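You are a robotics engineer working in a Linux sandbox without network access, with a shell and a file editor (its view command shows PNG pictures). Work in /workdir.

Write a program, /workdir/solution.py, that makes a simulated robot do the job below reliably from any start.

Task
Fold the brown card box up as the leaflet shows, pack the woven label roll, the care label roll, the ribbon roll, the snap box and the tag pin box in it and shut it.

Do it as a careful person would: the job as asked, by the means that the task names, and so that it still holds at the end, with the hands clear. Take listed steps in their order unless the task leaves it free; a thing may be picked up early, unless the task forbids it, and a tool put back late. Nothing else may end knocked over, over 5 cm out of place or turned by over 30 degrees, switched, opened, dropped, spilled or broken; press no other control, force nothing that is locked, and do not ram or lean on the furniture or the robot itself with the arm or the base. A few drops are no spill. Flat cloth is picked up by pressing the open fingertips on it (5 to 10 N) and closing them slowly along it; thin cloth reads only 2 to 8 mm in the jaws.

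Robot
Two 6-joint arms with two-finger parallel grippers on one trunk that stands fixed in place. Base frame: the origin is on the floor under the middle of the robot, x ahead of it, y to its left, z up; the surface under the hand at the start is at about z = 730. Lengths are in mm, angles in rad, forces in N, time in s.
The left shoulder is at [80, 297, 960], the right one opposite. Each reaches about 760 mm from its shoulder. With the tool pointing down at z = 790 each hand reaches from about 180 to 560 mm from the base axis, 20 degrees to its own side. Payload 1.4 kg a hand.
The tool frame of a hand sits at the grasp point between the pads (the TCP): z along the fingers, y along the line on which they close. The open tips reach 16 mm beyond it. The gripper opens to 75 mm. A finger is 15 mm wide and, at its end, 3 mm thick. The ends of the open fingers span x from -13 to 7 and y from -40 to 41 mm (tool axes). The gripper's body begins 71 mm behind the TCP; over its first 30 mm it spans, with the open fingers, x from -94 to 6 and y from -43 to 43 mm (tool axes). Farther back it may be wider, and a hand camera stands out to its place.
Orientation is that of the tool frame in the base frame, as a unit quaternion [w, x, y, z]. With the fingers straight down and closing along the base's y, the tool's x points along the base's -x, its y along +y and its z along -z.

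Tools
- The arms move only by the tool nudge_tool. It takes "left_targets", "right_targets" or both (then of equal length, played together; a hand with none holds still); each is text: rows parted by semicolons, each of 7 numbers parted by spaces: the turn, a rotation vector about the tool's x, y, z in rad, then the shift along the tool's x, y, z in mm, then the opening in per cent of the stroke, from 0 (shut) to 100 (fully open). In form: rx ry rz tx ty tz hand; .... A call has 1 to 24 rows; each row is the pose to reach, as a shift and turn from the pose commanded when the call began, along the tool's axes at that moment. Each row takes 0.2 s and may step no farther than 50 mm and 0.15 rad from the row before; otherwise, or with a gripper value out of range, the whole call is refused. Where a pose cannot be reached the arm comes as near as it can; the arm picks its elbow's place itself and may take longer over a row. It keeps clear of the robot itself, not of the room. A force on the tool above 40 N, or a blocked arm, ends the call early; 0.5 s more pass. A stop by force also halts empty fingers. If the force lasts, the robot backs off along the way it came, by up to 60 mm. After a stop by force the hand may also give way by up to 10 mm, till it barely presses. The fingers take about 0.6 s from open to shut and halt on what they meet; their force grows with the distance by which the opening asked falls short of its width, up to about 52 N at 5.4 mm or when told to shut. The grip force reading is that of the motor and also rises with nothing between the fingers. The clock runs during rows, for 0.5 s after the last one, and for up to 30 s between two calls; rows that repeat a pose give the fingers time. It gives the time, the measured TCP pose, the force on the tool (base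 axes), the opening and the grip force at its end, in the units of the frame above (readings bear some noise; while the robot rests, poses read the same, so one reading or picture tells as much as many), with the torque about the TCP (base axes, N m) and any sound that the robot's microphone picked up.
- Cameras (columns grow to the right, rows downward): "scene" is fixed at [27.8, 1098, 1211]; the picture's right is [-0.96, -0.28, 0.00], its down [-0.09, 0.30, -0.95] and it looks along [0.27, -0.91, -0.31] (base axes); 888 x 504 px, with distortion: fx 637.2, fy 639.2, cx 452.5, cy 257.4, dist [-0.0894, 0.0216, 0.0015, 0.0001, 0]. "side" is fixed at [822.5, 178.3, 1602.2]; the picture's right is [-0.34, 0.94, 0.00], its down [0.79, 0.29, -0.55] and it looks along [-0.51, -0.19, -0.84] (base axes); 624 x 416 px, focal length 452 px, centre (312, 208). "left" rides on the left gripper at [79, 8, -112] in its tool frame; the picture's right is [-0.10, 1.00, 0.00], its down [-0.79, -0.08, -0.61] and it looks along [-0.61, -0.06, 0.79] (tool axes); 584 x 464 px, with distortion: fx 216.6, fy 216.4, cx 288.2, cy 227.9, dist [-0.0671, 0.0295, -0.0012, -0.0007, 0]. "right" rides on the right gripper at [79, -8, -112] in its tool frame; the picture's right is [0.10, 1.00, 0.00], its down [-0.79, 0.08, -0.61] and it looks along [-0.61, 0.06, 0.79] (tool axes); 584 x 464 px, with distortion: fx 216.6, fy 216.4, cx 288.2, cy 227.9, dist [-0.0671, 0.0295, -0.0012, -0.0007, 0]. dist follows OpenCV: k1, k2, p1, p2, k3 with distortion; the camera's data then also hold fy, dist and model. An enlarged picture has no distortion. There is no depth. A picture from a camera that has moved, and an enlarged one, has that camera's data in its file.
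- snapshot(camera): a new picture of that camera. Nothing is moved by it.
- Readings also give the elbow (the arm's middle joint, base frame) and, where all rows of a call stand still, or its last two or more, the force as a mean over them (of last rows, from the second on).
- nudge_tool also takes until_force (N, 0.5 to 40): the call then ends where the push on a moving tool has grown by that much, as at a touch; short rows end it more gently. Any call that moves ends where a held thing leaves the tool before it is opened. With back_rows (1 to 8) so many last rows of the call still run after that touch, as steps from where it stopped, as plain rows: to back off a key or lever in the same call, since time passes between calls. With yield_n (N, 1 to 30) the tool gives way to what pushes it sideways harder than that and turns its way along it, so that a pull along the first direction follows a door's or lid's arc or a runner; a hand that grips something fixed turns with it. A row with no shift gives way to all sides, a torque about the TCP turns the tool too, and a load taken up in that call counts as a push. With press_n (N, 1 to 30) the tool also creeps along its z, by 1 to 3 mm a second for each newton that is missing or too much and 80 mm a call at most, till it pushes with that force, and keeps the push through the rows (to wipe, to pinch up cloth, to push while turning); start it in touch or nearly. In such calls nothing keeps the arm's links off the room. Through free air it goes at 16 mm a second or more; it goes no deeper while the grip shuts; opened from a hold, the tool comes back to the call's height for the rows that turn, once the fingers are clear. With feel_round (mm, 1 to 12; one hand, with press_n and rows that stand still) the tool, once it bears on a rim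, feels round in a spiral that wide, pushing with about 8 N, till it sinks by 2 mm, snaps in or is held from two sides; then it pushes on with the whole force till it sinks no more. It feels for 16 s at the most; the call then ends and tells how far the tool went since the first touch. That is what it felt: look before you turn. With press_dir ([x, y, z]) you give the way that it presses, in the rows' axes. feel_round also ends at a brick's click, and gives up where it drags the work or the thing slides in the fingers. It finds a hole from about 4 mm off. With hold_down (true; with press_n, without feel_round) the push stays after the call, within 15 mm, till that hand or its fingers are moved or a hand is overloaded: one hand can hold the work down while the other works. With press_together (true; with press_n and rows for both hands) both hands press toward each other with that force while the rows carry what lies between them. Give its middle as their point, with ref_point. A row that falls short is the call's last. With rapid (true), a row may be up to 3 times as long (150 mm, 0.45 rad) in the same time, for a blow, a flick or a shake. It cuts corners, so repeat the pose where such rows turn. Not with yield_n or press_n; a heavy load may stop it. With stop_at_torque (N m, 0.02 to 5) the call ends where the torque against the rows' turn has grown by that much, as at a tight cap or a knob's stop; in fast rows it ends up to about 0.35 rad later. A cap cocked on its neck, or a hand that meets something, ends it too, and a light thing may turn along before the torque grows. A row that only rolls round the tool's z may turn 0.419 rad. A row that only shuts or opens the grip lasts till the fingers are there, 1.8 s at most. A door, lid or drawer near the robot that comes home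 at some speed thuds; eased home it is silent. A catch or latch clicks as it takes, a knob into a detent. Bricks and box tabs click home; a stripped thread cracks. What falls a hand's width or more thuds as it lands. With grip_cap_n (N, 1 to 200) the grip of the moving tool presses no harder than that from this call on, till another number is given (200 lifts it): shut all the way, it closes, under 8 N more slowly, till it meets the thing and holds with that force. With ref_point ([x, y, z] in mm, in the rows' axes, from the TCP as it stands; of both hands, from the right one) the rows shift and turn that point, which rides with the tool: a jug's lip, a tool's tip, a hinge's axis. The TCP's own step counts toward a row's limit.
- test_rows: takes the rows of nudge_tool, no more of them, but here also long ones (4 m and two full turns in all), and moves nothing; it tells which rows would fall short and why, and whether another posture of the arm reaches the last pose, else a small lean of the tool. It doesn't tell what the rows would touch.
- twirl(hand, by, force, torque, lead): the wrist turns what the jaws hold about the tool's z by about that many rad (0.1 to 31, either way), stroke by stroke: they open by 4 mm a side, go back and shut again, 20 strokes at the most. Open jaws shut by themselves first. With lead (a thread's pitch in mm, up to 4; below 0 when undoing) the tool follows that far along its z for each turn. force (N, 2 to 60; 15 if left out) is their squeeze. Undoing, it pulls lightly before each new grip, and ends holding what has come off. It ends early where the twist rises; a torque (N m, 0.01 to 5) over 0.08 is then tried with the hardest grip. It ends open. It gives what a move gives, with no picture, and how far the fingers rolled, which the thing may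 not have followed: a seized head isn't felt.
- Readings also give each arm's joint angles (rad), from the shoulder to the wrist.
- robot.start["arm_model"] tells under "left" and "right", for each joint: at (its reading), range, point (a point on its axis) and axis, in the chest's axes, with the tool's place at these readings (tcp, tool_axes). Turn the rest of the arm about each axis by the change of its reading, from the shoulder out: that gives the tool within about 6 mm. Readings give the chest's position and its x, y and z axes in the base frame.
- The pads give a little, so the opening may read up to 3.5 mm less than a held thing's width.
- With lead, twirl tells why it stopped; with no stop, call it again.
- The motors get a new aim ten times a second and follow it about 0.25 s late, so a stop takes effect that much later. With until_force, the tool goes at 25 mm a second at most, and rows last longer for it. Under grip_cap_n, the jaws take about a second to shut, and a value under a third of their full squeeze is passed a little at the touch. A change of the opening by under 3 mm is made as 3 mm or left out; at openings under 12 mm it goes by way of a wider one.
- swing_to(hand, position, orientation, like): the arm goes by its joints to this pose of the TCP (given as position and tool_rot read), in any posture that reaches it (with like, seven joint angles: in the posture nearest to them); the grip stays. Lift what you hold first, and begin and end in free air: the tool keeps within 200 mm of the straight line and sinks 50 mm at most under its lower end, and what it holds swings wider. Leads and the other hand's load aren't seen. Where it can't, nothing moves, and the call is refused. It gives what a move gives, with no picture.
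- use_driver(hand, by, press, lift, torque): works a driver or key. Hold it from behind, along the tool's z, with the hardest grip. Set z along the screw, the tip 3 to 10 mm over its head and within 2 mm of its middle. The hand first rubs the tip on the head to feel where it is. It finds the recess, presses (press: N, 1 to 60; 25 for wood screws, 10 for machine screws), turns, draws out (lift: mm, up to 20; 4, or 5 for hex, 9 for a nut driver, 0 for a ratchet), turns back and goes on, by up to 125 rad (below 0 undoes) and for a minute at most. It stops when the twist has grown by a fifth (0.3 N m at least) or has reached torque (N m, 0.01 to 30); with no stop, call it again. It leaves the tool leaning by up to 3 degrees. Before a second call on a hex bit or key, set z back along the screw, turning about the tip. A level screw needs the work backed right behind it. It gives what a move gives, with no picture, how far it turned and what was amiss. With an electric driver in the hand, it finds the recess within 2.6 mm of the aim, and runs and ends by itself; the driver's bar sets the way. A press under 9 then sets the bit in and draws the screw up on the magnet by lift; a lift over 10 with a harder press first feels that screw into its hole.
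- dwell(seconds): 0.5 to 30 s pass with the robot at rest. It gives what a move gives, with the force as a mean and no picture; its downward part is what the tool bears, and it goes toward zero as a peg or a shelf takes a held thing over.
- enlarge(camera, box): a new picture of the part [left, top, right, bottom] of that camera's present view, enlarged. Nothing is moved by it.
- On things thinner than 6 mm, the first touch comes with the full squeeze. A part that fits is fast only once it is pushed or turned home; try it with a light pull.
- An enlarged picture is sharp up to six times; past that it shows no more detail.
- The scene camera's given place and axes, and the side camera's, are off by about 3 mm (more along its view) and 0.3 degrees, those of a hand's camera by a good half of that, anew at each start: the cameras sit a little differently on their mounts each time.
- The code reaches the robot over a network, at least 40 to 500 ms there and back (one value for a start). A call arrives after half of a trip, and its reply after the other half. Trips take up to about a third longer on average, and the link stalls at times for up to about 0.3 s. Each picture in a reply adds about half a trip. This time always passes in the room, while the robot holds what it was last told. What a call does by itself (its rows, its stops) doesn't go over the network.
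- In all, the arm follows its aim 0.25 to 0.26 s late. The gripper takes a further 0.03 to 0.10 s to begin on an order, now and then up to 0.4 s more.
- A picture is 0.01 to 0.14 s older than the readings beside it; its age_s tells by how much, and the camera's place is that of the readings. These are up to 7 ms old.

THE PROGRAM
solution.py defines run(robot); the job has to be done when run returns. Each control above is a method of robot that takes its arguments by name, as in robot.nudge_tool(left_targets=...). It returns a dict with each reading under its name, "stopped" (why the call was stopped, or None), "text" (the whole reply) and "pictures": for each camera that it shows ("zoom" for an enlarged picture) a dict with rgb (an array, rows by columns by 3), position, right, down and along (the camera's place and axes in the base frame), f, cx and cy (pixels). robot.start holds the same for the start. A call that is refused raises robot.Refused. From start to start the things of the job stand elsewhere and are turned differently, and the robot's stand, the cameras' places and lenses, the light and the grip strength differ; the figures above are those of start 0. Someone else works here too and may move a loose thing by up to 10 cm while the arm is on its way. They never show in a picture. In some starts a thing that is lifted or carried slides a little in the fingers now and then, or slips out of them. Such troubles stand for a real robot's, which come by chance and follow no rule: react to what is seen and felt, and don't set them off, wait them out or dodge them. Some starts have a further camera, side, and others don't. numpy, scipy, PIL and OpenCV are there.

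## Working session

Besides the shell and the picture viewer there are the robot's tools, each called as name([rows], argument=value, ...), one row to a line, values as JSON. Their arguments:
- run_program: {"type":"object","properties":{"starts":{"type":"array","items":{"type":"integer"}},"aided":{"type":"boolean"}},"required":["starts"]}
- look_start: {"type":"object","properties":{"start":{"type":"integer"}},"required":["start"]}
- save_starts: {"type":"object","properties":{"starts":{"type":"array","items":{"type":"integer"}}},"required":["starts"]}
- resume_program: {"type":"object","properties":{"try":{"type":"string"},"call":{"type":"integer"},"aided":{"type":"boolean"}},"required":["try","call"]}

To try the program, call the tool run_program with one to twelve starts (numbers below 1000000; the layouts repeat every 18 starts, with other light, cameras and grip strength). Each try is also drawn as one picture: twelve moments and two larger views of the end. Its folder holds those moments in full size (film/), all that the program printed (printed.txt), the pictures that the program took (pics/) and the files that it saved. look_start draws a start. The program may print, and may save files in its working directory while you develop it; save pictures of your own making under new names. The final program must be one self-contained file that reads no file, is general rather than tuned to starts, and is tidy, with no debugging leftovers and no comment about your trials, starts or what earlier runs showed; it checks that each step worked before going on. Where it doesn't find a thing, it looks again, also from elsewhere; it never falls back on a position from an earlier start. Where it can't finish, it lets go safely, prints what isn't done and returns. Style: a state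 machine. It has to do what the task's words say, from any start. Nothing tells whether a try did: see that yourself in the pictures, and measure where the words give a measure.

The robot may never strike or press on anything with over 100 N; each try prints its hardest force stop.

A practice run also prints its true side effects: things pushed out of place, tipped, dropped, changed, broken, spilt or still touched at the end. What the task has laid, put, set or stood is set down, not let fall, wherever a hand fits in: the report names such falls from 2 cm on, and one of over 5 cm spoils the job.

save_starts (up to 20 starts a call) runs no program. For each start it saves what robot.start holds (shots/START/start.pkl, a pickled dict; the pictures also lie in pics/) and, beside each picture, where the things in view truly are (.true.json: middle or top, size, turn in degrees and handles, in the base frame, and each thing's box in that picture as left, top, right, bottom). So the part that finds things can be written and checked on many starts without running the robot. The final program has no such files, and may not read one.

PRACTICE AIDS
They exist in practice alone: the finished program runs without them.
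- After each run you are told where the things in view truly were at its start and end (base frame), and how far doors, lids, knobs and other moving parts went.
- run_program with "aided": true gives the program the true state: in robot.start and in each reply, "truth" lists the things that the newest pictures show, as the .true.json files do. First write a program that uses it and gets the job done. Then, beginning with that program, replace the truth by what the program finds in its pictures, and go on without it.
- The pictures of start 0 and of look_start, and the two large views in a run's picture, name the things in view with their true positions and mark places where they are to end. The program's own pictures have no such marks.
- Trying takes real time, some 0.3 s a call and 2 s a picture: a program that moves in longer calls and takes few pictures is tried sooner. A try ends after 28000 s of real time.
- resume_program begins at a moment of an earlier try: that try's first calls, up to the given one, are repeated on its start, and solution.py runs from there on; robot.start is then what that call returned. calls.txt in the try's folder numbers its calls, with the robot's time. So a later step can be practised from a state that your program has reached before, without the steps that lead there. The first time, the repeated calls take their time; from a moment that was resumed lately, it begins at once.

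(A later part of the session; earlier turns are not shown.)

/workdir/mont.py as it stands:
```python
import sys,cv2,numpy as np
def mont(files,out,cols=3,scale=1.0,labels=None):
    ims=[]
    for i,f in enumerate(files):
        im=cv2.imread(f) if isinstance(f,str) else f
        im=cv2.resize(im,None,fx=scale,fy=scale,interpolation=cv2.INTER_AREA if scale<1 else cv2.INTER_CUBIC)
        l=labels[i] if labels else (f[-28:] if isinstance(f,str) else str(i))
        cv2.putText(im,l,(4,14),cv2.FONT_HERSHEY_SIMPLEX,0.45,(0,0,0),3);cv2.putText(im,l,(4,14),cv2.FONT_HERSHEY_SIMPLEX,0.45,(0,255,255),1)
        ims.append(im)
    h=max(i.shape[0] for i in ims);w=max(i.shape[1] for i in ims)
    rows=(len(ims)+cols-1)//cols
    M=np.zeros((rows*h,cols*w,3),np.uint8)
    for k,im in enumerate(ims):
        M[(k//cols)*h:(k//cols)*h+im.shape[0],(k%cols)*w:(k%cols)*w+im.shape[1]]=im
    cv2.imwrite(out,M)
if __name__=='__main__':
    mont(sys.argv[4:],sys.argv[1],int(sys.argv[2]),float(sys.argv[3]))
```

```bash
cd /workdir; cat src/2*; ls runs/143_start202 runs/143_start202/film; cat runs/143_start202/printed.txt
```

```text
"§ Pictures"
def sample(image,pixels,outside=0):
    pixels=np.asarray(pixels,np.float32);grid=pixels.reshape(len(pixels),-1,2)
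    values=cv2.remap(image,grid[...,0].copy(),grid[...,1].copy(),cv2.INTER_LINEAR,borderValue=outside)
    return values.reshape(pixels.shape[:-1])
def ramp(values,low,high): return np.clip((values-low)/(high-low),0,1)
def camera_frame(shot):
    u,_,v=np.linalg.svd(np.stack([shot['right'],shot['down'],shot['along']],1))
    return frame(u@v,shot['position'])
class Picture:
    """One picture with its lens, its reported camera pose and maps of its colours."""
    def __init__(self,camera,shot):
        self.camera=camera;self.reported=camera_frame(shot);self.joints=None
        self.focal=np.array([shot['f'],shot.get('fy',shot['f'])]);self.centre=np.array([shot['cx'],shot['cy']])
        self.distortion=shot.get('dist',[0]*5)
        rgb=cv2.GaussianBlur(np.float32(shot['rgb']),(0,0),0.7)+2
        value=rgb.mean(2);self.shape=value.shape;self.light=np.log(value)
        red=np.log(rgb[...,0]/rgb[...,1]);yellow=np.log(rgb[...,1]/rgb[...,2])
        grey=self.grey_point(red,yellow,value);self.red=red-grey[0];self.yellow=yellow-grey[1]
        brown=(self.red*0.165+self.yellow*0.255)/0.0923;off_brown=(self.red*0.255-self.yellow*0.165)/0.304
        self.card=np.float32(ramp(brown,0,1)*np.exp(-(off_brown/0.11)**4)*ramp(brown,2.4,1.9))
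        is_card=self.card>0.8;usual=np.median(value[is_card] if is_card.sum()>200 else value)
        dark=np.uint8((value<0.62*usual)&(self.card<0.5))
        dark=cv2.morphologyEx(dark,cv2.MORPH_OPEN,np.ones((5,5),np.uint8))
        self.free=np.float32(1-cv2.dilate(dark,np.ones((7,7),np.uint8)))
    @staticmethod
    def grey_point(red,yellow,value):
        """The colour cast: the nearly grey colour that is commonest, counted together with its card brown."""
        lit=(value>45)&(value<245)
        counts,reds,yellows=np.histogram2d(red[lit][::3],yellow[lit][::3],bins=100,range=[[-0.3,0.7]]*2)
        broad=cv2.blur(counts,(17,17));pairs=broad[:60,:60]+0.9*broad[17:77,26:86]
        score=cv2.GaussianBlur(counts,(0,0),1.5)[:60,:60]*(pairs>0.9*pairs.max())
        i,j=np.unravel_index(score.argmax(),score.shape)
        return float(reds[i]+0.005),float(yellows[j]+0.005)
    def project(self,points):
        depth=np.maximum(points[...,2],1e-3);x=points[...,0]/depth;y=points[...,1]/depth
        k1,k2,p1,p2,k3=self.distortion;r2=np.minimum(x*x+y*y,9);gain=1+r2*(k1+r2*(k2+r2*k3))
        u=x*gain+2*p1*x*y+p2*(r2+2*x*x);v=y*gain+p1*(r2+2*y*y)+2*p2*x*y
        return np.stack([u,v],-1)*self.focal+self.centre
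    def sees(self,points,pixels):
        ahead=(points[...,2]>20)&(np.hypot(points[...,0],points[...,1])<2.3*points[...,2])
        return ahead&(pixels>3).all(-1)&(pixels<np.array(self.shape[::-1])-4).all(-1)
    def plan_view(self,camera,corner,shape,step,z):
        """Where a level grid falls in the picture (rows along y, columns along x), and what is in view."""
        x,y=np.meshgrid(corner[0]+step*np.arange(shape[1]),corner[1]+step*np.arange(shape[0]))
        points=apply(inverse(camera),np.stack([x,y,np.full(x.shape,z)],-1));pixels=self.project(points)
        seen=self.sees(points,pixels);pixels[~seen]=-9
        return pixels,seen
    def fill(self,mask,corners,value=1):
        """Paint a polygon that is given in the camera's frame."""
        kept=[]
        for a,b in zip(corners,np.roll(corners,-1,0)):
            if a[2]>=15: kept.append(a)
            if (a[2]>=15)!=(b[2]>=15): kept.append(a+(b-a)*(15-a[2])/(b[2]-a[2]))
        if len(kept)<3: return
        edge=np.linspace(kept,np.roll(kept,-1,0),10,endpoint=False,axis=1).reshape(-1,3)
        pixels=np.clip(self.project(edge),-4000,4000)
        cv2.fillPoly(mask,[np.int32((pixels*8).round())],value,shift=3)
    def box_mask(self,view,frames,sides=(-HALF_CARD,HALF_CARD)):
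        mask=np.zeros(self.shape,np.uint8)
        for name,z in product(NAMES,sides): self.fill(mask,apply(view@frames[name],outline_of(name,z)))
        return np.float32(mask)
    def rims(self,view,frames):
        """The rims of all panels as seen: point on the blank, pixel, outward normal, weight, in view."""
        def seen_at(points): return apply(view,fold_points(frames,RIM_PANEL,points))
        middle=seen_at(RIM_POINT);pixels=self.project(middle)
        along=self.project(seen_at(RIM_POINT+RIM_ALONG))-pixels;scale=np.linalg.norm(along,axis=1)+1e-9
        normals=np.c_[along[:,1],-along[:,0]]/scale[:,None]
        def outward(offset): return np.where(((self.project(seen_at(RIM_POINT+offset))-pixels)*normals).sum(1)<0,-1,1)
        normals*=outward(RIM_NORMAL)[:,None]
        points=RIM_POINT+np.outer(outward(HALF_CARD*UP),HALF_CARD*UP);pixels=self.project(seen_at(points))
        return points,pixels,normals,np.clip(scale*1.25,0.2,1),self.sees(middle,pixels)
    def silhouette(self,view,angles,ignored=()):
        """Those rim points that stand out against the background."""
        frames=panel_frames(angles);points,pixels,normals,weights,seen=self.rims(view,frames)
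        beyond=pixels[:,None]+normals[:,None]*np.array([[2.5],[4],[6]])
        seen&=(sample(self.box_mask(view,frames),beyond).max(1)<0.3)&~np.isin(RIM_PANEL,ignored)
        return RIM_PANEL[seen],points[seen],pixels[seen],normals[seen],weights[seen]
    @cached_property
    def evidence(self):
        """For each pixel: how much it speaks for card, and the slope of its brightness along x and y."""
        slopes=[cv2.Sobel(self.light,-1,*order,scale=1/8)*self.free for order in((1,0),(0,1))]
        return np.float32((2*self.card-1)*self.free),*slopes
    def agreement(self,view,frames,panels):
        """How well the box's outline fits the card, and the rims of some panels lie on edges."""
        card,across,down=self.evidence;area=cv2.sumElems(card*self.box_mask(view,frames,sides=(0,)))[0]
        chosen=np.isin(RIM_PANEL,panels);index=RIM_PANEL[chosen];points=fold_points(frames,index,RIM_POINT[chosen])
        seen=apply(view,points);pixels=self.project(seen)
        along=self.project(apply(view,fold_points(frames,index,(RIM_POINT+RIM_ALONG)[chosen])))-pixels
        scale=np.linalg.norm(along,axis=1)+1e-9;normals=np.c_[along[:,1],-along[:,0]]/scale[:,None]
        beside=pixels[:,None]+normals[:,None]*np.array([[-1.2],[0],[1.2]])
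        slope=np.abs(sample(across,beside)*normals[:,:1]+sample(down,beside)*normals[:,1:]).mean(1)
        visible=self.sees(seen,pixels)&~is_hidden(frames,inverse(view)[:3,3],points)&(sample(self.free,pixels)>0.9)
        return area/40+((np.tanh(slope/0.09)-0.3)*np.minimum(scale,1))[visible].sum()
    def card_edges(self,pixels,normals,reach):
        """Search along the normals for the end of the card: offsets, which were found, which are unhidden."""
        n=8;offsets=np.arange(-reach-n/2,reach+n/2+0.01,0.5);lines=pixels[:,None]+normals[:,None]*offsets[:,None]
        half=np.linspace(0.4,1,n);kernel=np.float32([[*half,0,*-half[::-1]]])/np.float32(half.sum())
        free=cv2.erode(sample(self.free,lines),np.ones((1,2*n+1),np.uint8))[:,n:-n]>0.9
        drop=cv2.filter2D(sample(self.card,lines),-1,kernel)[:,n:-n]*free;offsets=offsets[n:-n]
        best=(drop*(1-0.3*(offsets/reach)**2)).argmax(1);inner=np.clip(best,1,len(offsets)-2);rows=np.arange(len(best))
        before,peak,after=(drop[rows,inner+i] for i in(-1,0,1))
        shift=np.clip(0.5*(before-after)/np.minimum(before-2*peak+after,-1e-6),-1,1)
        return offsets[inner]+0.5*shift,(peak>0.4)&(best==inner),free[:,len(offsets)//2]
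"§ The estimate of the box and of the robot's own errors"
class Belief:
    """A Gaussian estimate of the arms' errors, the cameras' errors, the box's pose and its creases."""
    def __init__(self,start):
        blocks={'stand':[0.004,0.015,0.004,2,2,3],'scene':[0.005]*3+[3]*3,'box':[100,100,1],'lift':[0.002,0.002,0.3],'creases':[0.3]*len(CREASES)}
        for hand in HANDS:
            blocks['offset '+hand]=[0.013,0.015,0.015,0.036,0.036,0.036]
            blocks['mount '+hand]=[0.003]*3+[1.5]*3
            blocks['slack '+hand]=[0.002]*3+[0.005]*3
        ends=np.cumsum([len(block) for block in blocks.values()])
        self.index=dict(zip(blocks,np.split(np.arange(ends[-1]),ends[:-1])))
        self.index.update(zip(CREASES,self.index['creases'][:,None]))
        self.prior=np.concatenate(list(blocks.values()));self.forget()
        self.mount={hand:inverse(read_pose(start,hand))@camera_frame(start['pictures'][hand]) for hand in HANDS}
    def forget(self): self.mean=np.zeros(len(self.prior));self.cov=np.diag(self.prior**2)
    def copy(self): return self.mean.copy(),self.cov.copy()
    def restore(self,copy): self.mean,self.cov=(array.copy() for array in copy)
    def expect(self,block,value,spread):
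        i=self.index[block];self.mean[i]=value;self.cov[i,:]=0;self.cov[:,i]=0;self.cov[i,i]=np.square(spread)
    def loosen(self,block,spread):
        i=self.index[block];self.cov[i,i]+=np.square(spread)
    def part(self,block,x=None): return (self.mean if x is None else x)[self.index[block]]
    def angle(self,name): return self.part(name)[0]
    def angles(self,x=None): return dict(zip(CREASES,self.part('creases',x)))
    def box(self,x=None): return box_frame(self.part('box',x))
    def crease(self,name,changes=()):
        """A crease's frame: x outward along the parent panel, y along the crease, z off the parent's face."""
        parent,pivot,axis,_=PANELS[name];axis=np.array([*axis,0.0]);outward=np.cross(UP,axis)
        corners=outline_of(name);ends=corners[np.abs((corners-[*pivot,0])@outward)<0.1]
        return self.box()@panel_frames({**self.angles(),**dict(changes)})[parent]@axes_frame(-axis,UP,ends.mean(0))
    def standing(self,changes=(),skip=()):
        """Points on those parts of the box that rise above the table."""
        points=fold_points(panel_frames({**self.angles(),**dict(changes)}),FACE_PANEL,FACE_POINT)
        kept=(points[:,2]>6)&~np.isin(FACE_PANEL,[NAMES.index(name) for name in skip])
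        return apply(self.box(),points[kept])
    def stand(self,x=None):
        chest=frame(p=[60,0,960]);return chest@twist_frame(self.part('stand',x))@inverse(chest)
    def joint_error(self,hand,q,x=None):
        T,points,axes=arm_chain(hand,q);centre=(points[4]+T[:3,3])/2
        return self.part('offset '+hand,x)+SAG*(np.cross(centre-points,-UP)*axes).sum(1)/300
    def true_pose(self,hand,q,x=None,slack=0):
        return self.stand(x)@forward(hand,q+self.joint_error(hand,q,x)+slack)
    def motor_angles(self,hand,T):
        q=solve_arm(hand,inverse(self.stand())@T)
        return None if q is None else q-self.joint_error(hand,q)
    def picture(self,camera,shot):
        picture=Picture(camera,shot)
        if camera in HANDS:
            picture.joints=solve_arm(camera,picture.reported@inverse(self.mount[camera]))
            self.expect('slack '+camera,0,self.part('slack '+camera,self.prior))
        return picture
    def camera(self,picture,x=None):
        name=picture.camera
        if picture.joints is None: return picture.reported@twist_frame(self.part('scene',x))
        hand=self.true_pose(name,picture.joints,x,self.part('slack '+name,x))
        return hand@self.mount[name]@twist_frame(self.part('mount '+name,x))
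    def view(self,picture,x=None):
        """The box's frame as the picture's camera sees it."""
        roll,pitch,lift=self.part('lift',x)
        return inverse(self.camera(picture,x))@self.box(x)@twist_frame([roll,pitch,0,0,0,lift])
    def linearise(self,picture,x,panels,points,normals):
        """The pixels of some rim points, and how they move along their normals with the state."""
        view=self.view(picture,x);frames=panel_frames(self.angles(x))
        folded=fold_points(frames,panels,points);seen=apply(view,folded);pixels=picture.project(seen)
        slope=np.stack([((picture.project(seen+0.05*e)-pixels)*normals).sum(1)/0.05 for e in np.eye(3)],1)
        twist_slope=np.c_[np.cross(seen,slope),slope];J=np.zeros((len(panels),len(x)));name=picture.camera
        blocks=['scene'] if picture.joints is None else ['stand','offset '+name,'mount '+name,'slack '+name]
        for i in np.concatenate([self.index[block] for block in blocks+['box','lift']]):
            nudged=x.copy();nudged[i]+=1e-5;D=self.view(picture,nudged)@inverse(view)
            J[:,i]=twist_slope@np.r_[D[2,1],D[0,2],D[1,0],D[:3,3]]/1e-5
        for crease in CREASES:
            moved=np.isin(panels,CARRIED[crease]);T=frames[crease];panel=PANELS[crease]
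            swing=np.cross(T[:3,:3]@[*panel.axis,0],folded[moved]-apply(T,[*panel.pivot,0]))
            J[moved,self.index[crease][0]]=np.radians((swing*(slope[moved]@view[:3,:3])).sum(1))
        return pixels,J
    def fit(self,pictures,reaches=(20,13,8,5,4,3),least=0.55,start=None,ignored=()):
        """Fit the box's outline. The result is kept if that share of it matches; the share is returned."""
        x=self.mean if start is None else start;prior=np.linalg.inv(self.cov)
        for reach in reaches:
            matches=[];unhidden=0
            for picture in pictures:
                panels,points,pixels,normals,weights=picture.silhouette(self.view(picture,x),self.angles(x),ignored)
                if len(panels)<6: continue
                offsets,found,free=picture.card_edges(pixels,normals,reach);unhidden+=free.sum()
                targets=pixels+normals*offsets[:,None]
                if found.sum()>3: matches.append((picture,*(a[found] for a in(panels,points,normals,targets,weights))))
            for width in(max(0.8,reach/2.5),max(0.8,reach/4.5)):
                information=prior.copy();gradient=prior@(x-self.mean);matched=0
                for picture,panels,points,normals,targets,weights in matches:
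                    pixels,J=self.linearise(picture,x,panels,points,normals);miss=((pixels-targets)*normals).sum(1)
                    trust=weights/(1+(miss/width)**2)**2/(4*width**2)
                    information+=J.T@(J*trust[:,None]);gradient+=J.T@(trust*miss);matched+=(np.abs(miss)<1.5).sum()
                x=x-np.linalg.solve(information,gradient)
        share=matched/max(unhidden,50)
        if share>=least:
            cov=np.linalg.inv(information);self.mean,self.cov=x,(cov+cov.T)/2
        return share
    def align(self,picture):
        """Fit a picture of the flat blank by a camera that may be far from where it is thought to be."""
        mean,cov=self.mean,self.cov;located=mean.copy();located[self.index['box']]=self.locate([picture],0.25)[0]
        for start in(located,mean):
            self.cov=25*cov;self.fit([picture],(30,20,13,8,5,4),0.7,start)
            rough,self.mean,self.cov=self.mean,mean,cov
            if self.fit([picture],(5,4,3),0.8,rough)>=0.8: return True
        return False
    def scan(self,pictures,creases):
        """Try all angles of some creases, starting from what is expected and from other guesses."""
        views=[self.view(picture) for picture in pictures];expected=self.angles();scores={}
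        panels=[i for name in creases for i in CARRIED[name]]
        def score(angles):
            if angles not in scores:
                frames=panel_frames({**expected,**dict(zip(creases,angles))})
                surprise=sum(min(1,abs(angle-expected[name])/30) for name,angle in zip(creases,angles))
                scores[angles]=sum(picture.agreement(view,frames,panels) for picture,view in zip(pictures,views))-surprise
            return scores[angles]
        def improved(angles,values_of):
            for i,name in enumerate(creases):
                angles=max((angles[:i]+(value,)+angles[i+1:] for value in values_of(name,angles[i])),key=score)
            return angles
        def anywhere(name,angle): return[angle,*range(-45 if name in EARS else 0,126,5)]
        def nearby(name,angle): return range(max(angle-4,-60 if name in EARS else 0),angle+5)
        guesses={tuple(round(expected[name]) for name in creases),(0,)*len(creases),(50,)*len(creases),(90,)*len(creases)}
        if 'back' in creases:
            mixes=[{**expected,'back':back,'lid':lid} for back,lid in product(range(10,91,8),range(0,91,8))]
            guesses.update(sorted((tuple(round(mix[name]) for name in creases) for mix in mixes),key=score)[-3:])
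        best=max((improved(improved(improved(guess,nearby),anywhere),nearby) for guess in guesses),key=score)
        for name,angle in zip(creases,improved(improved(best,anywhere),nearby)): self.expect(name,angle,1.5)
    def locate(self,pictures,turn=np.pi):
        """Search the table for the box's outline, turned by up to turn. Returns its pose and the fit."""
        step,corner,shape,half=4,np.array([-180,-760]),(380,300),80
        pose=self.part('box');frames=panel_frames(self.angles());layers=[]
        for picture in pictures:
            camera=self.camera(picture);pixels,_=picture.plan_view(camera,corner,shape,step,TABLE)
            eye=apply(inverse(self.box()),camera[:3,3]);shadow=np.zeros((2*half+1,)*2,np.uint8)
            for name in NAMES:
                points=apply(frames[name],outline_of(name));stretch=eye[2]/np.maximum(eye[2]-points[:,2:],30)
                cv2.fillPoly(shadow,[np.int32((eye+(points-eye)*stretch)[:,:2]/step+half+0.5)],1)
            template=2.0*shadow-cv2.dilate(shadow,np.ones((11,11),np.uint8))
            layers.append((sample((2*picture.card-1)*picture.free,pixels),np.float32(template)))
        best=(-np.inf,pose)
        for yaw in pose[2]+np.arange(-turn,turn+0.01,0.05):
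            M=cv2.getRotationMatrix2D((half,half),-np.degrees(yaw),1)
            score=sum(cv2.matchTemplate(seen,cv2.warpAffine(template,M,template.shape),cv2.TM_CCORR) for seen,template in layers)
            _,peak,_,at=cv2.minMaxLoc(score)
            if peak>best[0]: best=(peak,np.r_[corner+step*(np.array(at)+half),yaw])
        return best[1],best[0]/sum(np.abs(template).sum() for _,template in layers)
runs/143_start202:
calls.txt
film
film.png
pics
printed.txt
solution.py

runs/143_start202/film:
00_0s.png
01_45s.png
02_95s.png
03_160s.png
04_259s.png
05_409s.png
06_660s.png
07_815s.png
08_1010s.png
09_1242s.png
10_1544s.png
11_1855s.png
pack: stopped: stopped in row 12 (right hand): the held thing left the tool; the commanded pose is now the measured one
check: the box was not recognised
check: the box was not recognised
check: the box was not recognised
check: the box was not recognised
check: the box was not recognised
check: the box was not recognised
check: the box was not recognised
check: the box was not recognised
check: the box was not recognised
check: the box was not recognised
check: the box was not recognised
check: the box was not recognised
check: the box was not recognised
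check: the box was not recognised
check: the box was not recognised
check: the box was not recognised
check: the box was not recognised
Not done: could not get past check (state check). The lid is shut. Still to pack: nothing.
```

```bash
cd /workdir; ls runs/143_start202/pics | grep png | tr '\n' ' ' | cut -c1-3500; echo; sed -n '1,5p' runs/143_start202/calls.txt | cut -c1-200; grep -n -i -E "snapshot|dwell|stop" runs/143_start202/calls.txt | cut -c1-90 | sed -n '60,150p' | awk '{printf "%s | ", $0}' | cut -c1-5000
```

```text
000_left.png 000_right.png 000_scene.png 000_side.png 001_scene.png 002_left.png 003_right.png 007_left.png 008_right.png 011_left.png 015_left.png 019_left.png 022_right.png 026_right.png 030_right.png 034_left.png 035_right.png 038_left.png 039_right.png 043_left.png 044_right.png 048_left.png 050_left.png 068_left.png 069_right.png 077_left.png 078_right.png 082_left.png 101_right.png 117_left.png 118_right.png 122_left.png 123_right.png 132_left.png 133_right.png 136_left.png 154_left.png 169_left.png 170_right.png 174_right.png 186_left.png 187_right.png 191_right.png 203_left.png 204_right.png 207_right.png 220_left.png 221_right.png 224_right.png 236_left.png 237_right.png 241_right.png 253_left.png 254_right.png 257_left.png 269_left.png 270_right.png 273_left.png 274_right.png 282_left.png 283_right.png 286_left.png 299_left.png 300_right.png 303_right.png 310_left.png 311_right.png 315_left.png 322_left.png 323_right.png 326_left.png 327_right.png 334_left.png 335_right.png 339_left.png 348_left.png 362_left.png 363_right.png 366_left.png 392_left.png 393_right.png 396_left.png 403_left.png 404_right.png 407_left.png 417_left.png 418_right.png 421_right.png 438_right.png 452_left.png 453_right.png 456_left.png 465_left.png 466_right.png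 469_right.png 486_right.png 501_left.png 502_right.png 505_right.png 521_right.png 532_left.png 533_right.png 536_left.png 545_left.png 546_right.png 550_right.png 558_left.png 559_right.png 562_left.png 563_right.png 572_left.png 573_right.png 576_right.png 578_right.png 587_right.png 595_left.png 596_right.png 600_right.png 602_right.png 615_left.png 616_right.png 619_right.png 621_right.png 629_right.png 638_left.png 639_right.png 642_left.png 644_left.png 652_left.png 660_left.png 661_right.png 664_left.png 667_left.png 681_left.png 683_left.png 691_left.png 699_left.png 700_right.png 703_left.png 706_left.png 714_left.png 722_left.png 723_right.png 726_left.png 727_right.png 730_left.png 731_right.png 740_left.png 756_left.png 757_right.png 760_left.png 761_right.png 766_left.png 767_right.png 770_left.png 771_right.png 775_left.png 776_right.png 779_left.png 780_right.png 785_left.png 786_right.png 789_left.png 790_right.png 794_left.png 795_right.png 798_left.png 799_right.png 803_left.png 804_right.png 808_left.png 809_right.png 813_left.png 814_right.png 817_left.png 818_right.png 822_left.png 823_right.png 826_left.png 827_right.png 832_left.png 833_right.png 836_left.png 837_right.png 841_left.png 842_right.png 845_left.png 846_right.png 850_left.png 851_right.png 855_left.png 856_right.png 860_left.png 861_right.png 864_left.png 865_right.png 869_left.png 870_right.png 873_left.png 874_right.png 878_left.png 879_right.png 883_left.png 884_right.png 888_left.png 889_right.png 892_left.png 893_right.png 897_left.png 898_right.png 901_left.png 902_right.png 907_left.png 908_right.png 911_left.png 912_right.png 

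1 0.1 s snapshot
2 0.5 s snapshot
3 0.8 s snapshot
4 5.1 s nudge_tool
5 6.0 s nudge_tool
258:258 468.4 s snapshot | 259:259 468.7 s snapshot | 262:262 476.4 s snapshot | 268:268 489.4 s snapshot | 269:269 489.7 s snapshot | 273:273 498.4 s snapshot | 279:279 511.8 s snapshot | 280:280 512.1 s snapshot | 283:283 516.3 s snapshot | 284:284 516.6 s snapshot | 291:291 528.0 s snapshot | 292:292 528.3 s snapshot | 295:295 533.1 s snapshot | 304:304 552.7 s snapshot | 317:317 577.7 s snapshot | 318:318 578.0 s snapshot | 321:321 586.4 s snapshot | 345:345 626.9 s snapshot | 346:346 627.2 s snapshot | 349:349 635.2 s snapshot | 356:356 648.3 s snapshot | 357:357 648.6 s snapshot | 360:360 652.8 s snapshot | 369:369 670.7 s snapshot | 370:370 671.0 s snapshot | 373:373 676.7 s snapshot | 389:389 707.4 s snapshot | 402:402 734.9 s snapshot | 403:403 735.2 s snapshot | 406:406 739.5 s snapshot | 415:415 756.8 s snapshot | 416:416 757.1 s snapshot | 419:419 763.9 s snapshot | 435:435 796.1 s snapshot | 449:449 827.4 s snapshot | 450:450 827.7 s snapshot | 453:453 832.2 s snapshot | 468:468 864.0 s snapshot | 479:479 884.9 s snapshot | 480:480 885.2 s snapshot | 483:483 889.2 s snapshot | 492:492 904.9 s snapshot | 493:493 905.2 s snapshot | 496:496 911.9 s snapshot | 504:504 932.6 s snapshot | 505:505 933.0 s snapshot | 508:508 941.0 s snapshot | 509:509 941.4 s snapshot | 517:517 959.4 s snapshot | 518:518 959.7 s snapshot | 521:521 968.2 s snapshot | 523:523 970.1 s snapshot | 532:532 992.4 s snapshot | 540:540 1005.3 s snapshot | 541:541 1005.6 s snapshot | 544:544 1010.4 s snapshot | 546:546 1012.2 s snapshot | 559:559 1036.9 s snapshot | 560:560 1037.2 s snapshot | 563:563 1042.5 s snapshot | 565:565 1044.4 s snapshot | 573:573 1060.9 s snapshot | 581:581 1074.3 s snapshot | 582:582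 1074.6 s snapshot | 585:585 1079.8 s snapshot | 587:587 1081.9 s snapshot | 595:595 1096.1 s snapshot | 603:603 1108.7 s snapshot | 604:604 1109.0 s snapshot | 607:607 1118.5 s snapshot | 609:609 1120.4 s snapshot | 623:623 1142.5 s snapshot | 625:625 1144.4 s snapshot | 633:633 1160.1 s snapshot | 641:641 1173.5 s snapshot | 642:642 1173.9 s snapshot | 645:645 1179.2 s snapshot | 647:647 1181.0 s snapshot | 655:655 1194.2 s snapshot | 663:663 1208.0 s snapshot | 664:664 1208.2 s snapshot | 667:667 1212.4 s snapshot | 668:668 1212.7 s snapshot | 671:671 1223.5 s snapshot | 672:672 1223.8 s snapshot | 681:681 1240.4 s snapshot | 693:693 1265.9 s dwell | 696:696 1269.4 s snapshot | 697:697 1269.7 s snapshot | 700:700 1289.6 s snapshot | 701:701 1290.0 s snapshot | 
```

```bash
cd /workdir; cat src/7*; cat src/4*
```

```text
"§ Moving the items"
SURE=0.8
PLAY=11
AMPLE=14
CLEAR=38
DRAW=40
CARRY_HEIGHTS=(35,62,90,130,180)
GRASP_LEANS=(-15,0,8,16,24,31,37,42,47)
class Hold(namedtuple('Hold','name hand lean turn')):
    """How a hand holds an item: the fingers lean by so many degrees, in a plane turned from the item's x."""
    def span(self): return ITEMS[self.name].size[int(abs(np.cos(self.turn))>0.7)]
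    def bearing(self,point):
        x,y,_=from_shoulder(self.hand,point);return np.arctan2(y,x)
    def roll(self,place): return wrap(yaw_of(place)+self.turn-self.bearing(place[:3,3]))
    def step(self,point,yaw,width):
        """The jaws round the item when the middle of its underside is at point."""
        c,s=cos_sin(self.lean);ahead=rot_z(yaw)[:,0];along=s*ahead-c*UP
        tip=point+4*s*ahead+(7+3*abs(s))*UP
        return Step(tool(tip,along,-ahead),width)
    def at(self,place,width): return self.step(place[:3,3],yaw_of(place)+self.turn,width)
def hold_slack(cell,hold,place,obstacles):
    """The slack with which a hand can pick an item up at a place, or set it down there."""
    if abs(hold.roll(place))>1.9: return -99
    step=hold.at(place,hold.span()+PLAY);slack=cell.rate(hold.hand,[step.up(height) for height in(0,30,60,85)],obstacles)[0]
    return min(slack,2*finger_gap(step,obstacles)-4,AMPLE)
def hold_value(cell,hold,place,slack):
    awkward=abs(hold.lean)/8+abs(hold.roll(place))
    return slack+2*min(slack-3,0)-awkward-cell.variety*cell.random.random()
def spot_items(cell,picture,names,middle,half):
    """Look for items round a point, on the table and in the box. Returns the sure finds as (score, place)."""
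    camera=cell.belief.camera(picture);finds={}
    for name in names:
        score,place=find_item(name,picture,camera,middle,half,TABLE)
        if score>=SURE and cell.is_over_floor(place):
            score,place=find_item(name,picture,camera,place[:3,3],(15,15),TABLE+2*HALF_CARD)
        if score>=SURE: finds[name]=(score,place)
    return finds
def search(cell,names):
    """Look over the table from one place after another until the items are found. Returns those missing."""
    best={};names=list(names)
    for name in names: cell.forget(name)
    for x,sideways,lean in((490,125,0.45),(480,340,0.45),(400,125,0),(380,340,0),(520,220,0.7)):
        height=max(TABLE+165,cell.obstacles()[:,2].max(initial=0)+50)
        x,sideways=[x,sideways]+cell.variety*cell.random.uniform(-3,3,2)
        goals={hand:cell.viewpoint(hand,[x,-MIRROR[hand]*sideways,height],lean) for hand in HANDS}
        for picture in cell.pictures_from(goals):
            eye=cell.belief.camera(picture)[:3,3]
            for name,(score,place) in spot_items(cell,picture,names,eye+[110+160*lean,0,0],(230,260)).items():
                value=min(score,1.3)-np.linalg.norm(place[:3,3]-eye)/500
                if value>best.get(name,(-np.inf,))[0]: best[name]=(value,place)
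        if len(best)==len(names) and(sideways>300 or min(value for value,_ in best.values())>0.5): break
    for name,(_,place) in best.items(): cell.note(name,place)
    return[name for name in names if name not in best]
def slot_places(cell,hold):
    """The free slots with the ways to lie in them, as (place, cost). The awkward near slot goes first."""
    item=ITEMS[hold.name];taken=[local[:2,3] for name,local in cell.packed.items() if name!=hold.name]
    room=cdist(item.slots,taken+[(0,999)]).min(1);box=cell.belief.box()
    slots=[slot for slot,gap in zip(item.slots,room) if gap>=min(47,room.max())]
    turns=np.radians(np.arange(0,360,15 if item.is_round else 180))
    return[(box@frame(rot_z(turn),[*slot,HALF_CARD]),slot[0]*box[0,0]/12) for slot,turn in product(slots,turns)]
def spare_places(cell,name,origin,zone,later):
    """Free places on the table outside a zone, as (place, cost); best if handy among later obstacles."""
    x,y=np.meshgrid(np.arange(cell.far_bound-42,max(300,cell.near_edge+60),-12),np.arange(cell.right_bound+65,cell.left_bound-50,12))
    spots=np.c_[x.ravel(),y.ravel()];others=[place[:2,3] for place in cell.items.values()]
    room=np.minimum(cdist(spots,zone).min(1)-CLEAR-4,cdist(spots,others+[(0,0)]).min(1)-70)
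    reach=np.hypot(spots[:,0]-60,np.abs(spots[:,1])-300)
    costs=np.maximum(0,20-room)/4+np.maximum(0,reach-540)/8+np.linalg.norm(spots-origin,axis=1)/80;chosen=[]
    for i in np.argsort(costs):
        if room[i]>0 and reach[i]<660 and all(np.linalg.norm(spots[i]-spots[j])>45 for j in chosen): chosen.append(i)
    is_round=ITEMS[name].is_round;places=[]
    holds=[Hold(name,hand,lean,np.radians(turn)) for hand,lean,turn in product(HANDS,(0,16,24),range(0,360,30) if is_round else(90,270))]
    for i in chosen[:22]:
        for yaw in range(0,360,30):
            place=frame(rot_z(np.radians(yaw)),[*spots[i],TABLE])
            if yaw==0 or not is_round: ease=max(hold_slack(cell,hold,place,later) for hold in holds)
            places.append((place,costs[i]+np.clip(8-ease,0,14)))
    return places
def best_place(cell,hold,spare):
    """The best place for a held item, in a slot or else among some spare places, as (slack, value, place)."""
    obstacles=cell.obstacles(skip=[hold.name]);best=(-99,-np.inf,None)
    for place,cost in sorted(slot_places(cell,hold) if spare is None else spare,key=lambda entry:entry[1]):
        if AMPLE-cost<best[1]: break
        slack=hold_slack(cell,hold,place,obstacles);value=hold_value(cell,hold,place,slack)-cost
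        if slack>-15 and value>best[1]: best=(slack,value,place)
    return best
def plan_hold(cell,name,spare=None):
    """The best hold for taking an item to a slot, or to a spare place. Returns it with its slack."""
    place=cell.places()[name];obstacles=cell.obstacles(skip=[name]);best=(-np.inf,None,-99);picks={}
    for hand,lean,turn in product(HANDS,GRASP_LEANS,np.arange(0,360,15 if ITEMS[name].is_round else 90)):
        hold=Hold(name,hand,lean,np.radians(turn));slack=hold_slack(cell,hold,place,obstacles)
        value=hold_value(cell,hold,place,slack);kind=(hand,lean,hold.span())
        if slack>-15 and value>picks.get(kind,(-np.inf,))[0]: picks[kind]=(value,hold,slack)
    for value,hold,slack in picks.values():
        slack_there,value_there,_=best_place(cell,hold,spare)
        if value+value_there>best[0]: best=(value+value_there,hold,min(slack,slack_there))
    return best[1:]
def is_held(cell,hold): return -7<cell.opening(hold.hand)-hold.span()<4
def sight_item(cell,name,hand,step_at):
    """Hover above the step at an item, and find the item from close by. Returns its place."""
    planned=place=cell.places()[name];cell.travel({hand:step_at(place).up(85),OTHER[hand]:None})
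    for height in(85,50):
        cell.move(hand,[step_at(place).up(height)],hold=1);picture=cell.snapshot(hand)
        finds=spot_items(cell,picture,[name],place[:3,3],(30,30)) or spot_items(cell,picture,[name],place[:3,3],(130,130))
        if not finds and height==50: break
        if not finds: cell.forget(name);raise Moved(f'the {name} is not where it was')
        place=finds[name][1];turned=wrap(2*(yaw_of(place)-yaw_of(planned)))/2*(not ITEMS[name].is_round)
        place=frame(rot_z(yaw_of(planned)+turned),place[:3,3]);cell.note(name,place)
        if apart(place,planned)[0]>16 or abs(turned)>0.2: raise Moved(f'the {name} has moved')
    return place
def draw_nearer(cell,name):
    """Set a fingertip on an item that lies too far off to be gripped, and draw it towards the arm."""
    place=cell.items[name];obstacles=cell.obstacles(skip=[name]);options=[]
    def at(choice,place,drawn=0):
        hand,out,roll,way=choice;tip=place[:3,3]+ITEMS[name].height*UP-8*way
        return Step(frame(p=drawn*way)@leaning(hand,tip,out,0,roll),0,-4*UP+2*way*(drawn>0))
    def key_steps(choice): return[at(choice,place),at(choice,place).up(85),at(choice,place,DRAW)]
    def cost_of(choice):
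        hand,out,_,way=choice;track=place[:3,3]+np.outer(np.linspace(0,DRAW,5),way)
        room=cdist(track[:,:2],obstacles[:,:2]).min()-ITEMS[name].size[0]/2
        return 4*out+25*(way@unit(from_shoulder(hand,place[:3,3]))+1)+2*max(0,15-room)
    for hand in HANDS:
        ways=[rot_z(swerve)@unit(-from_shoulder(hand,place[:3,3])) for swerve in(-0.8,-0.4,0,0.4,0.8)]
        choices=product([hand],(0.6,0.9,1.2,1.5,1.9),(-1.6,-1.1,1.1,1.6),ways)
        options+=cell.options(choices,key_steps,cost_of,obstacles,[hand])
    choice=cell.best(sorted(options,key=lambda option:-option.value)).choice;hand=choice[0]
    place=sight_item(cell,name,hand,lambda place:at(choice,place))
    shifted=cell.creep(hand,at(choice,place).up(12))@place;press=at(choice,shifted)
    cell.move(hand,[press.slack(),press._replace(force=press.force/2),press],30,hold=3);before=cell.pose(hand)
    cell.move(hand,[at(choice,shifted,drawn) for drawn in(5,DRAW)],50,hold=3)
    cell.note(name,frame(p=(cell.pose(hand)[:3,3]-before[:3,3])*[1,1,0])@place);cell.let_go(hand)
def pick_up(cell,hold):
    """Look at an item from close by, take it, and check that it is in the jaws."""
    name,hand=hold.name,hold.hand;place=cell.places()[name];obstacles=cell.obstacles(skip=[name])
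    width=next((w for w in(OPEN,hold.span()+20) if finger_gap(hold.at(place,w),obstacles)>6),hold.span()+PLAY)
    place=sight_item(cell,name,hand,lambda place:hold.at(place,width))
    step=hold.at(place,width);step=step._replace(pose=cell.creep(hand,step.up(26))@step.pose)
    cell.move(hand,[step],50,hold=1)
    if cell.pose(hand)[2,3]>hold.at(place,width).pose[2,3]+8: raise Trouble(f'the fingers did not get round the {name}')
    cell.move(hand,[step._replace(width=0)],hold=6,grip_cap_n=14)
    if not is_held(cell,hold): raise Trouble(f'the {name} was missed')
    cell.hold=hold;cell.forget(name)
    return place
def carry_way(cell,hold,start,end):
    """Steps from one place to above another, each as low as a wide berth round all things allows."""
    obstacles=cell.obstacles();tall=obstacles[obstacles[:,2]>TABLE+55];detours=[[]];m=MIRROR[hold.hand]
    if len(tall):
        passes=sorted((tall[:,1].min()-25,tall[:,1].max()+35),key=lambda y:abs(y-start[1,3]))
        detours+=[[(tall[:,0].max()+berth,y) for y in ys] for ys in(passes,passes[1:]) for berth in(66,90)]
    def at(point,roll,lean,height):
        return hold._replace(lean=lean).step(np.r_[point,TABLE+height],hold.bearing(point)+roll,hold.span())
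    def value_of(step):
        slack,balls,_=cell.rate(hold.hand,[step])
        if balls is None: return slack
        berth=(cdist(balls[0,BULK],obstacles).min(1)-RADII[BULK]).min()
        return min(0,slack-6,berth-24,finger_gap(step,obstacles)-15)-(step.pose[2,3]-TABLE)/20
    def lowest(point,roll,lean):
        least=obstacles[np.linalg.norm(obstacles[:,:2]-point,axis=1)<ITEMS[hold.name].size[0]/2+26,2].max(initial=0)-TABLE+12+abs(lean-hold.lean)/4
        heights=[height for height in CARRY_HEIGHTS if height>=least] or[least]
        return max(heights,key=lambda height:value_of(at(point,roll,lean,height)))
    best=(-np.inf,None)
    for(more_roll,lean),detour in product(((0,hold.lean),(0,28),(0.45*m,28),(0.9*m,28)),detours):
        corners=np.array([start[:2,3],*detour,end[:2,3]])
        legs=[np.linspace(a,b,int(np.linalg.norm(b-a)/22)+2)[1:] for a,b in zip(corners,corners[1:])]
        points=np.vstack([corners[:1],*legs]);midway=np.minimum(1,2.2*np.sin(np.linspace(0,np.pi,len(points))))
        rolls=np.linspace(hold.roll(start),hold.roll(end),len(points))+midway*more_roll
        stations=list(zip(points,rolls,hold.lean+midway*(lean-hold.lean)))
        index=np.arange(len(stations))
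        heights=([lowest(*station) for station in stations]-25*np.abs(index[:,None]-index)).max(1)
        steps=[at(*station,height) for station,height in zip(stations,heights)]
        values=[value_of(step) for step in steps];value=min(values)+sum(values)/16
        if value>best[0]: best=(value,steps)
        if min(values)>-4.8: break
    return[step._replace(width=0) for step in best[1]]
def set_down(cell,start,spare):
    """Carry the held item to a slot, or to a spare place, and let go once it stands."""
    hold=cell.hold;hand=hold.hand;place=best_place(cell,hold,spare)[2]
    if place is None: raise Trouble(f'there is no place for the {hold.name}')
    way=carry_way(cell,hold,start,place)
    cell.move(hand,way[:1],60,carrying=True);cell.move(hand,way[1:],130,0.7,carrying=True)
    if spare is None:
        before=cell.belief.box();cell.look(hand);place=cell.belief.box()@inverse(before)@place
    if not is_held(cell,hold): raise Trouble(f'the {hold.name} has slipped out')
    step=hold.at(place,0);above=62 if spare is None else 25
    step=step._replace(pose=cell.creep(hand,step.up(above),carrying=True)@step.pose)
    cell.move(hand,[step.up(10)],60,carrying=True)
    cell.move(hand,[step.adding(-1.5*UP)],30,hold=1,carrying=True)
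    if cell.pose(hand)[2,3]>hold.at(place,0).pose[2,3]+13: raise Trouble(f'the {hold.name} met something on its way down')
    opened=step._replace(width=hold.span()+PLAY);cell.hold=None;cell.note(hold.name,place)
    cell.move(hand,[step]+[opened]*4+[opened.up(25),opened.up(80)],60)
def fits(name,local):
    """Whether an item at this place in the box's frame leaves room for the lid's wings and flap."""
    x,y,_=apply(local,item_outline(name)).T
    return np.abs(x).max()<89 and y.min()>-54 and y.max()<65
"§ Moving the soft arms"
class Step(namedtuple('Step','pose width force point',defaults=(None,None,None))):
    """A tool pose with the jaws' opening, and the force that the hand is to put on a point."""
    def wrench(self):
        if self.force is None: return np.zeros(6)
        point=tip_of(self.pose) if self.point is None else self.point
        return np.r_[self.force,np.cross((point-self.pose[:3,3])/1000,self.force)]
    def adding(self,force): return self._replace(force=force+(0 if self.force is None else self.force))
    def slack(self): return self._replace(force=None)
    def up(self,height): return Step(raised(self.pose,height),self.width)
    def back(self,distance): return Step(backed(self.pose,distance),self.width)
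Row=namedtuple('Row','q wrench width')
"# An arm whose command is much farther ahead of it than this counts as blocked."
MOST_LEAD=132
def rows_text(origin,poses,widths):
    rows=[]
    for T,width in zip(poses,widths):
        D=inverse(origin)@T;percent=np.clip(100*width/OPEN,0,100)
        rows.append(' '.join(f'{v:.5f}' for v in(*to_rotvec(D[:3,:3]),*D[:3,3],percent)))
    return '; '.join(rows)
def split_long_rows(last,targets):
    """Cut each hand's (pose, width) targets into rows that are short enough, keeping the hands in step."""
    rows={hand:[] for hand in targets};last=dict(last)
    for together in zip(*targets.values()):
        spans=np.array([apart(last[hand],T) for hand,(T,_) in zip(targets,together)])
        n=int((spans/[49,0.147]).max())+1
        for hand,(T,width) in zip(targets,together):
            rows[hand]+=[(between(last[hand],T,(i+1)/n),width) for i in range(n)];last[hand]=T
    return rows
class Rig:
    """Both arms. It keeps account of what was commanded, as all motion is relative to that."""
    def __init__(self,robot):
        self.robot=robot;self.reply=robot.start;self.belief=Belief(robot.start)
        self.commanded={hand:read_pose(self.reply,hand) for hand in HANDS}
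        self.wanted={hand:Row(self.joints(hand),np.zeros(6),OPEN) for hand in HANDS}
        self.heading={hand:np.zeros(6) for hand in HANDS}
        self.adrift=set();self.clicks=0
    def call(self,name,**arguments):
        try: reply=getattr(self.robot,name)(**arguments)
        except self.robot.Refused as refusal: raise Trouble(f'{name} was refused: {refusal}') from refusal
        if 'left_position' in reply: self.reply=reply
        self.clicks+=sum(line.count('click') for line in re.findall('heard:.*',reply['text']))
        return reply
    def snapshot(self,camera):
        return self.belief.picture(camera,self.call('snapshot',camera=camera)['pictures'][camera])
    def joints(self,hand):
        fine=solve_arm(hand,read_pose(self.reply,hand));coarse=np.delete(self.reply[hand+'_joint angles'],2)
        return fine if fine is not None and np.abs(fine-coarse).max()<0.004 else coarse
    def opening(self,hand): return self.reply[hand+'_gripper_width']
    def pose(self,hand): return self.belief.true_pose(hand,self.joints(hand))
    def aim(self,hand): return self.belief.true_pose(hand,self.wanted[hand].q)
    def reached(self,hand,step):
        """Where the step's point of contact has really got to."""
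        return apply(self.pose(hand)@inverse(step.pose),tip_of(step.pose) if step.point is None else step.point)
    def command_for(self,hand,row):
        """The pose to command so that the soft arm bears the row's load at the row's angles."""
        torques=load_torques(hand,row.q,row.wrench);give=torques/STIFFNESS
        friction=(FRICTION+LOAD_FRICTION*np.abs(torques-weight_torques(hand,row.q)))*self.heading[hand]+BIAS
        lead=apart(forward(hand,row.q+friction+give),forward(hand,row.q))[0]
        q=row.q+friction+give/max(1,lead/MOST_LEAD,np.abs(give).max()/0.45)
        return forward(hand,np.clip(q,JOINT_LOW+0.002,JOINT_HIGH-0.002))
    def rest_here(self,hands):
        """Give up the motion of hands whose call has ended early."""
        for hand in hands:
            self.adrift.add(hand);self.heading[hand]=np.zeros(6)
            self.wanted[hand]=Row(self.joints(hand),np.zeros(6),self.wanted[hand].width)
    def send(self,targets,carrying=False,**options):
        """Play (pose, width) targets. Card that slips from the jaws is no trouble; a carried item is.

        After a stop both hands are commanded to where they are. A row that falls short is a call's last.
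        """
        rows=split_long_rows(self.commanded,targets)
        while left:=len(next(iter(rows.values()))):
            n=-(-left//-(-left//24))
            texts={hand+'_targets':rows_text(self.commanded[hand],*zip(*rows[hand][:n])) for hand in rows}
            reply=self.call('nudge_tool',**texts,**options)
            if reply['stopped']:
                before=self.commanded;self.commanded={hand:read_pose(reply,hand) for hand in HANDS}
                if carrying or 'left the tool' not in reply['text']: self.rest_here(HANDS);raise Trouble(f"stopped: {reply['stopped']}")
                n=int(re.search(r'in row (\d+)',reply['text'])[1])-1;self.adrift=set(HANDS)
                rest={hand:rows.get(hand,[(before[hand],self.wanted[hand].width)]*left)[n:] for hand in HANDS}
                rows=split_long_rows(self.commanded,rest);continue
            short=re.search(r'as far as the arm can: row (\d+)',reply['text']);n=int(short[1]) if short else n
            self.commanded.update({hand:rows[hand][n-1][0] for hand in rows})
            if short: self.rest_here(rows);raise Trouble('a pose was out of reach')
            rows={hand:rows[hand][n:] for hand in rows}
    def realign(self):
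        """Give hands whose commanded pose is in doubt an absolute one. They must be in free air."""
        for hand in sorted(self.adrift):
            q=self.wanted[hand].q;T=forward(hand,q);turn=np.roll(Rotation.from_matrix(T[:3,:3]).as_quat(),1)
            self.adrift.discard(hand)
            self.call('swing_to',hand=hand,position=T[:3,3].tolist(),orientation=turn.tolist(),like=np.insert(q,2,0).tolist())
            self.commanded[hand]=T;self.heading[hand]=np.zeros(6)
    def play(self,paths,hold=0,**options):
        """Play each hand's rows together, and keep the last for hold more rows."""
        n=max(len(path) for path in paths.values())+hold;targets={hand:[] for hand in paths}
        for hand,path in paths.items():
            for row in path+path[-1:]*(n-len(path)):
                self.heading[hand]=np.clip(self.heading[hand]+(row.q-self.wanted[hand].q)/0.003,-1,1)
                self.wanted[hand]=row
                targets[hand].append((self.command_for(hand,row),row.width))
        self.send(targets,**options)
    def line(self,hand,steps,speed=80,turn=0.6):
        """Rows that go straight from step to step."""
        rows=[];start=self.aim(hand);_,load,width=self.wanted[hand]
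        for step in steps:
            width=width if step.width is None else step.width;change=step.wrench()-load;distance,angle=apart(start,step.pose)
            n=int(max(5*distance/speed,5*angle/turn,np.linalg.norm(change)/7)-1e-4)+1
            for t in np.arange(1,n+1)/n:
                q=self.belief.motor_angles(hand,between(start,step.pose,t))
                if joint_margin(q)<0: raise Trouble(f'the {hand} hand cannot reach {step.pose[:3,3].round()}')
                rows.append(Row(q,load+t*change,width))
            start,load=step.pose,load+change
        return rows
    def move(self,hand,steps,speed=80,turn=0.6,hold=0,**options):
        self.play({hand:self.line(hand,steps,speed,turn)},hold,**options)
    def move_both(self,steps,speed=80,hold=0,**options):
        self.play({hand:self.line(hand,steps[hand],speed) for hand in steps},hold,**options)
    def stay(self,hand,rows,**options): self.play({hand:[self.wanted[hand]]*rows},**options)
```

```bash
cd /workdir; P=runs/143_start202/pics; python3 mont.py v/w202.png 4 0.8 $P/533_right.png $P/545_left.png $P/546_right.png $P/559_right.png $P/573_right.png $P/596_right.png $P/616_right.png $P/639_right.png $P/661_right.png $P/700_right.png $P/722_left.png $P/723_right.png
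```

```text
(no output)
```

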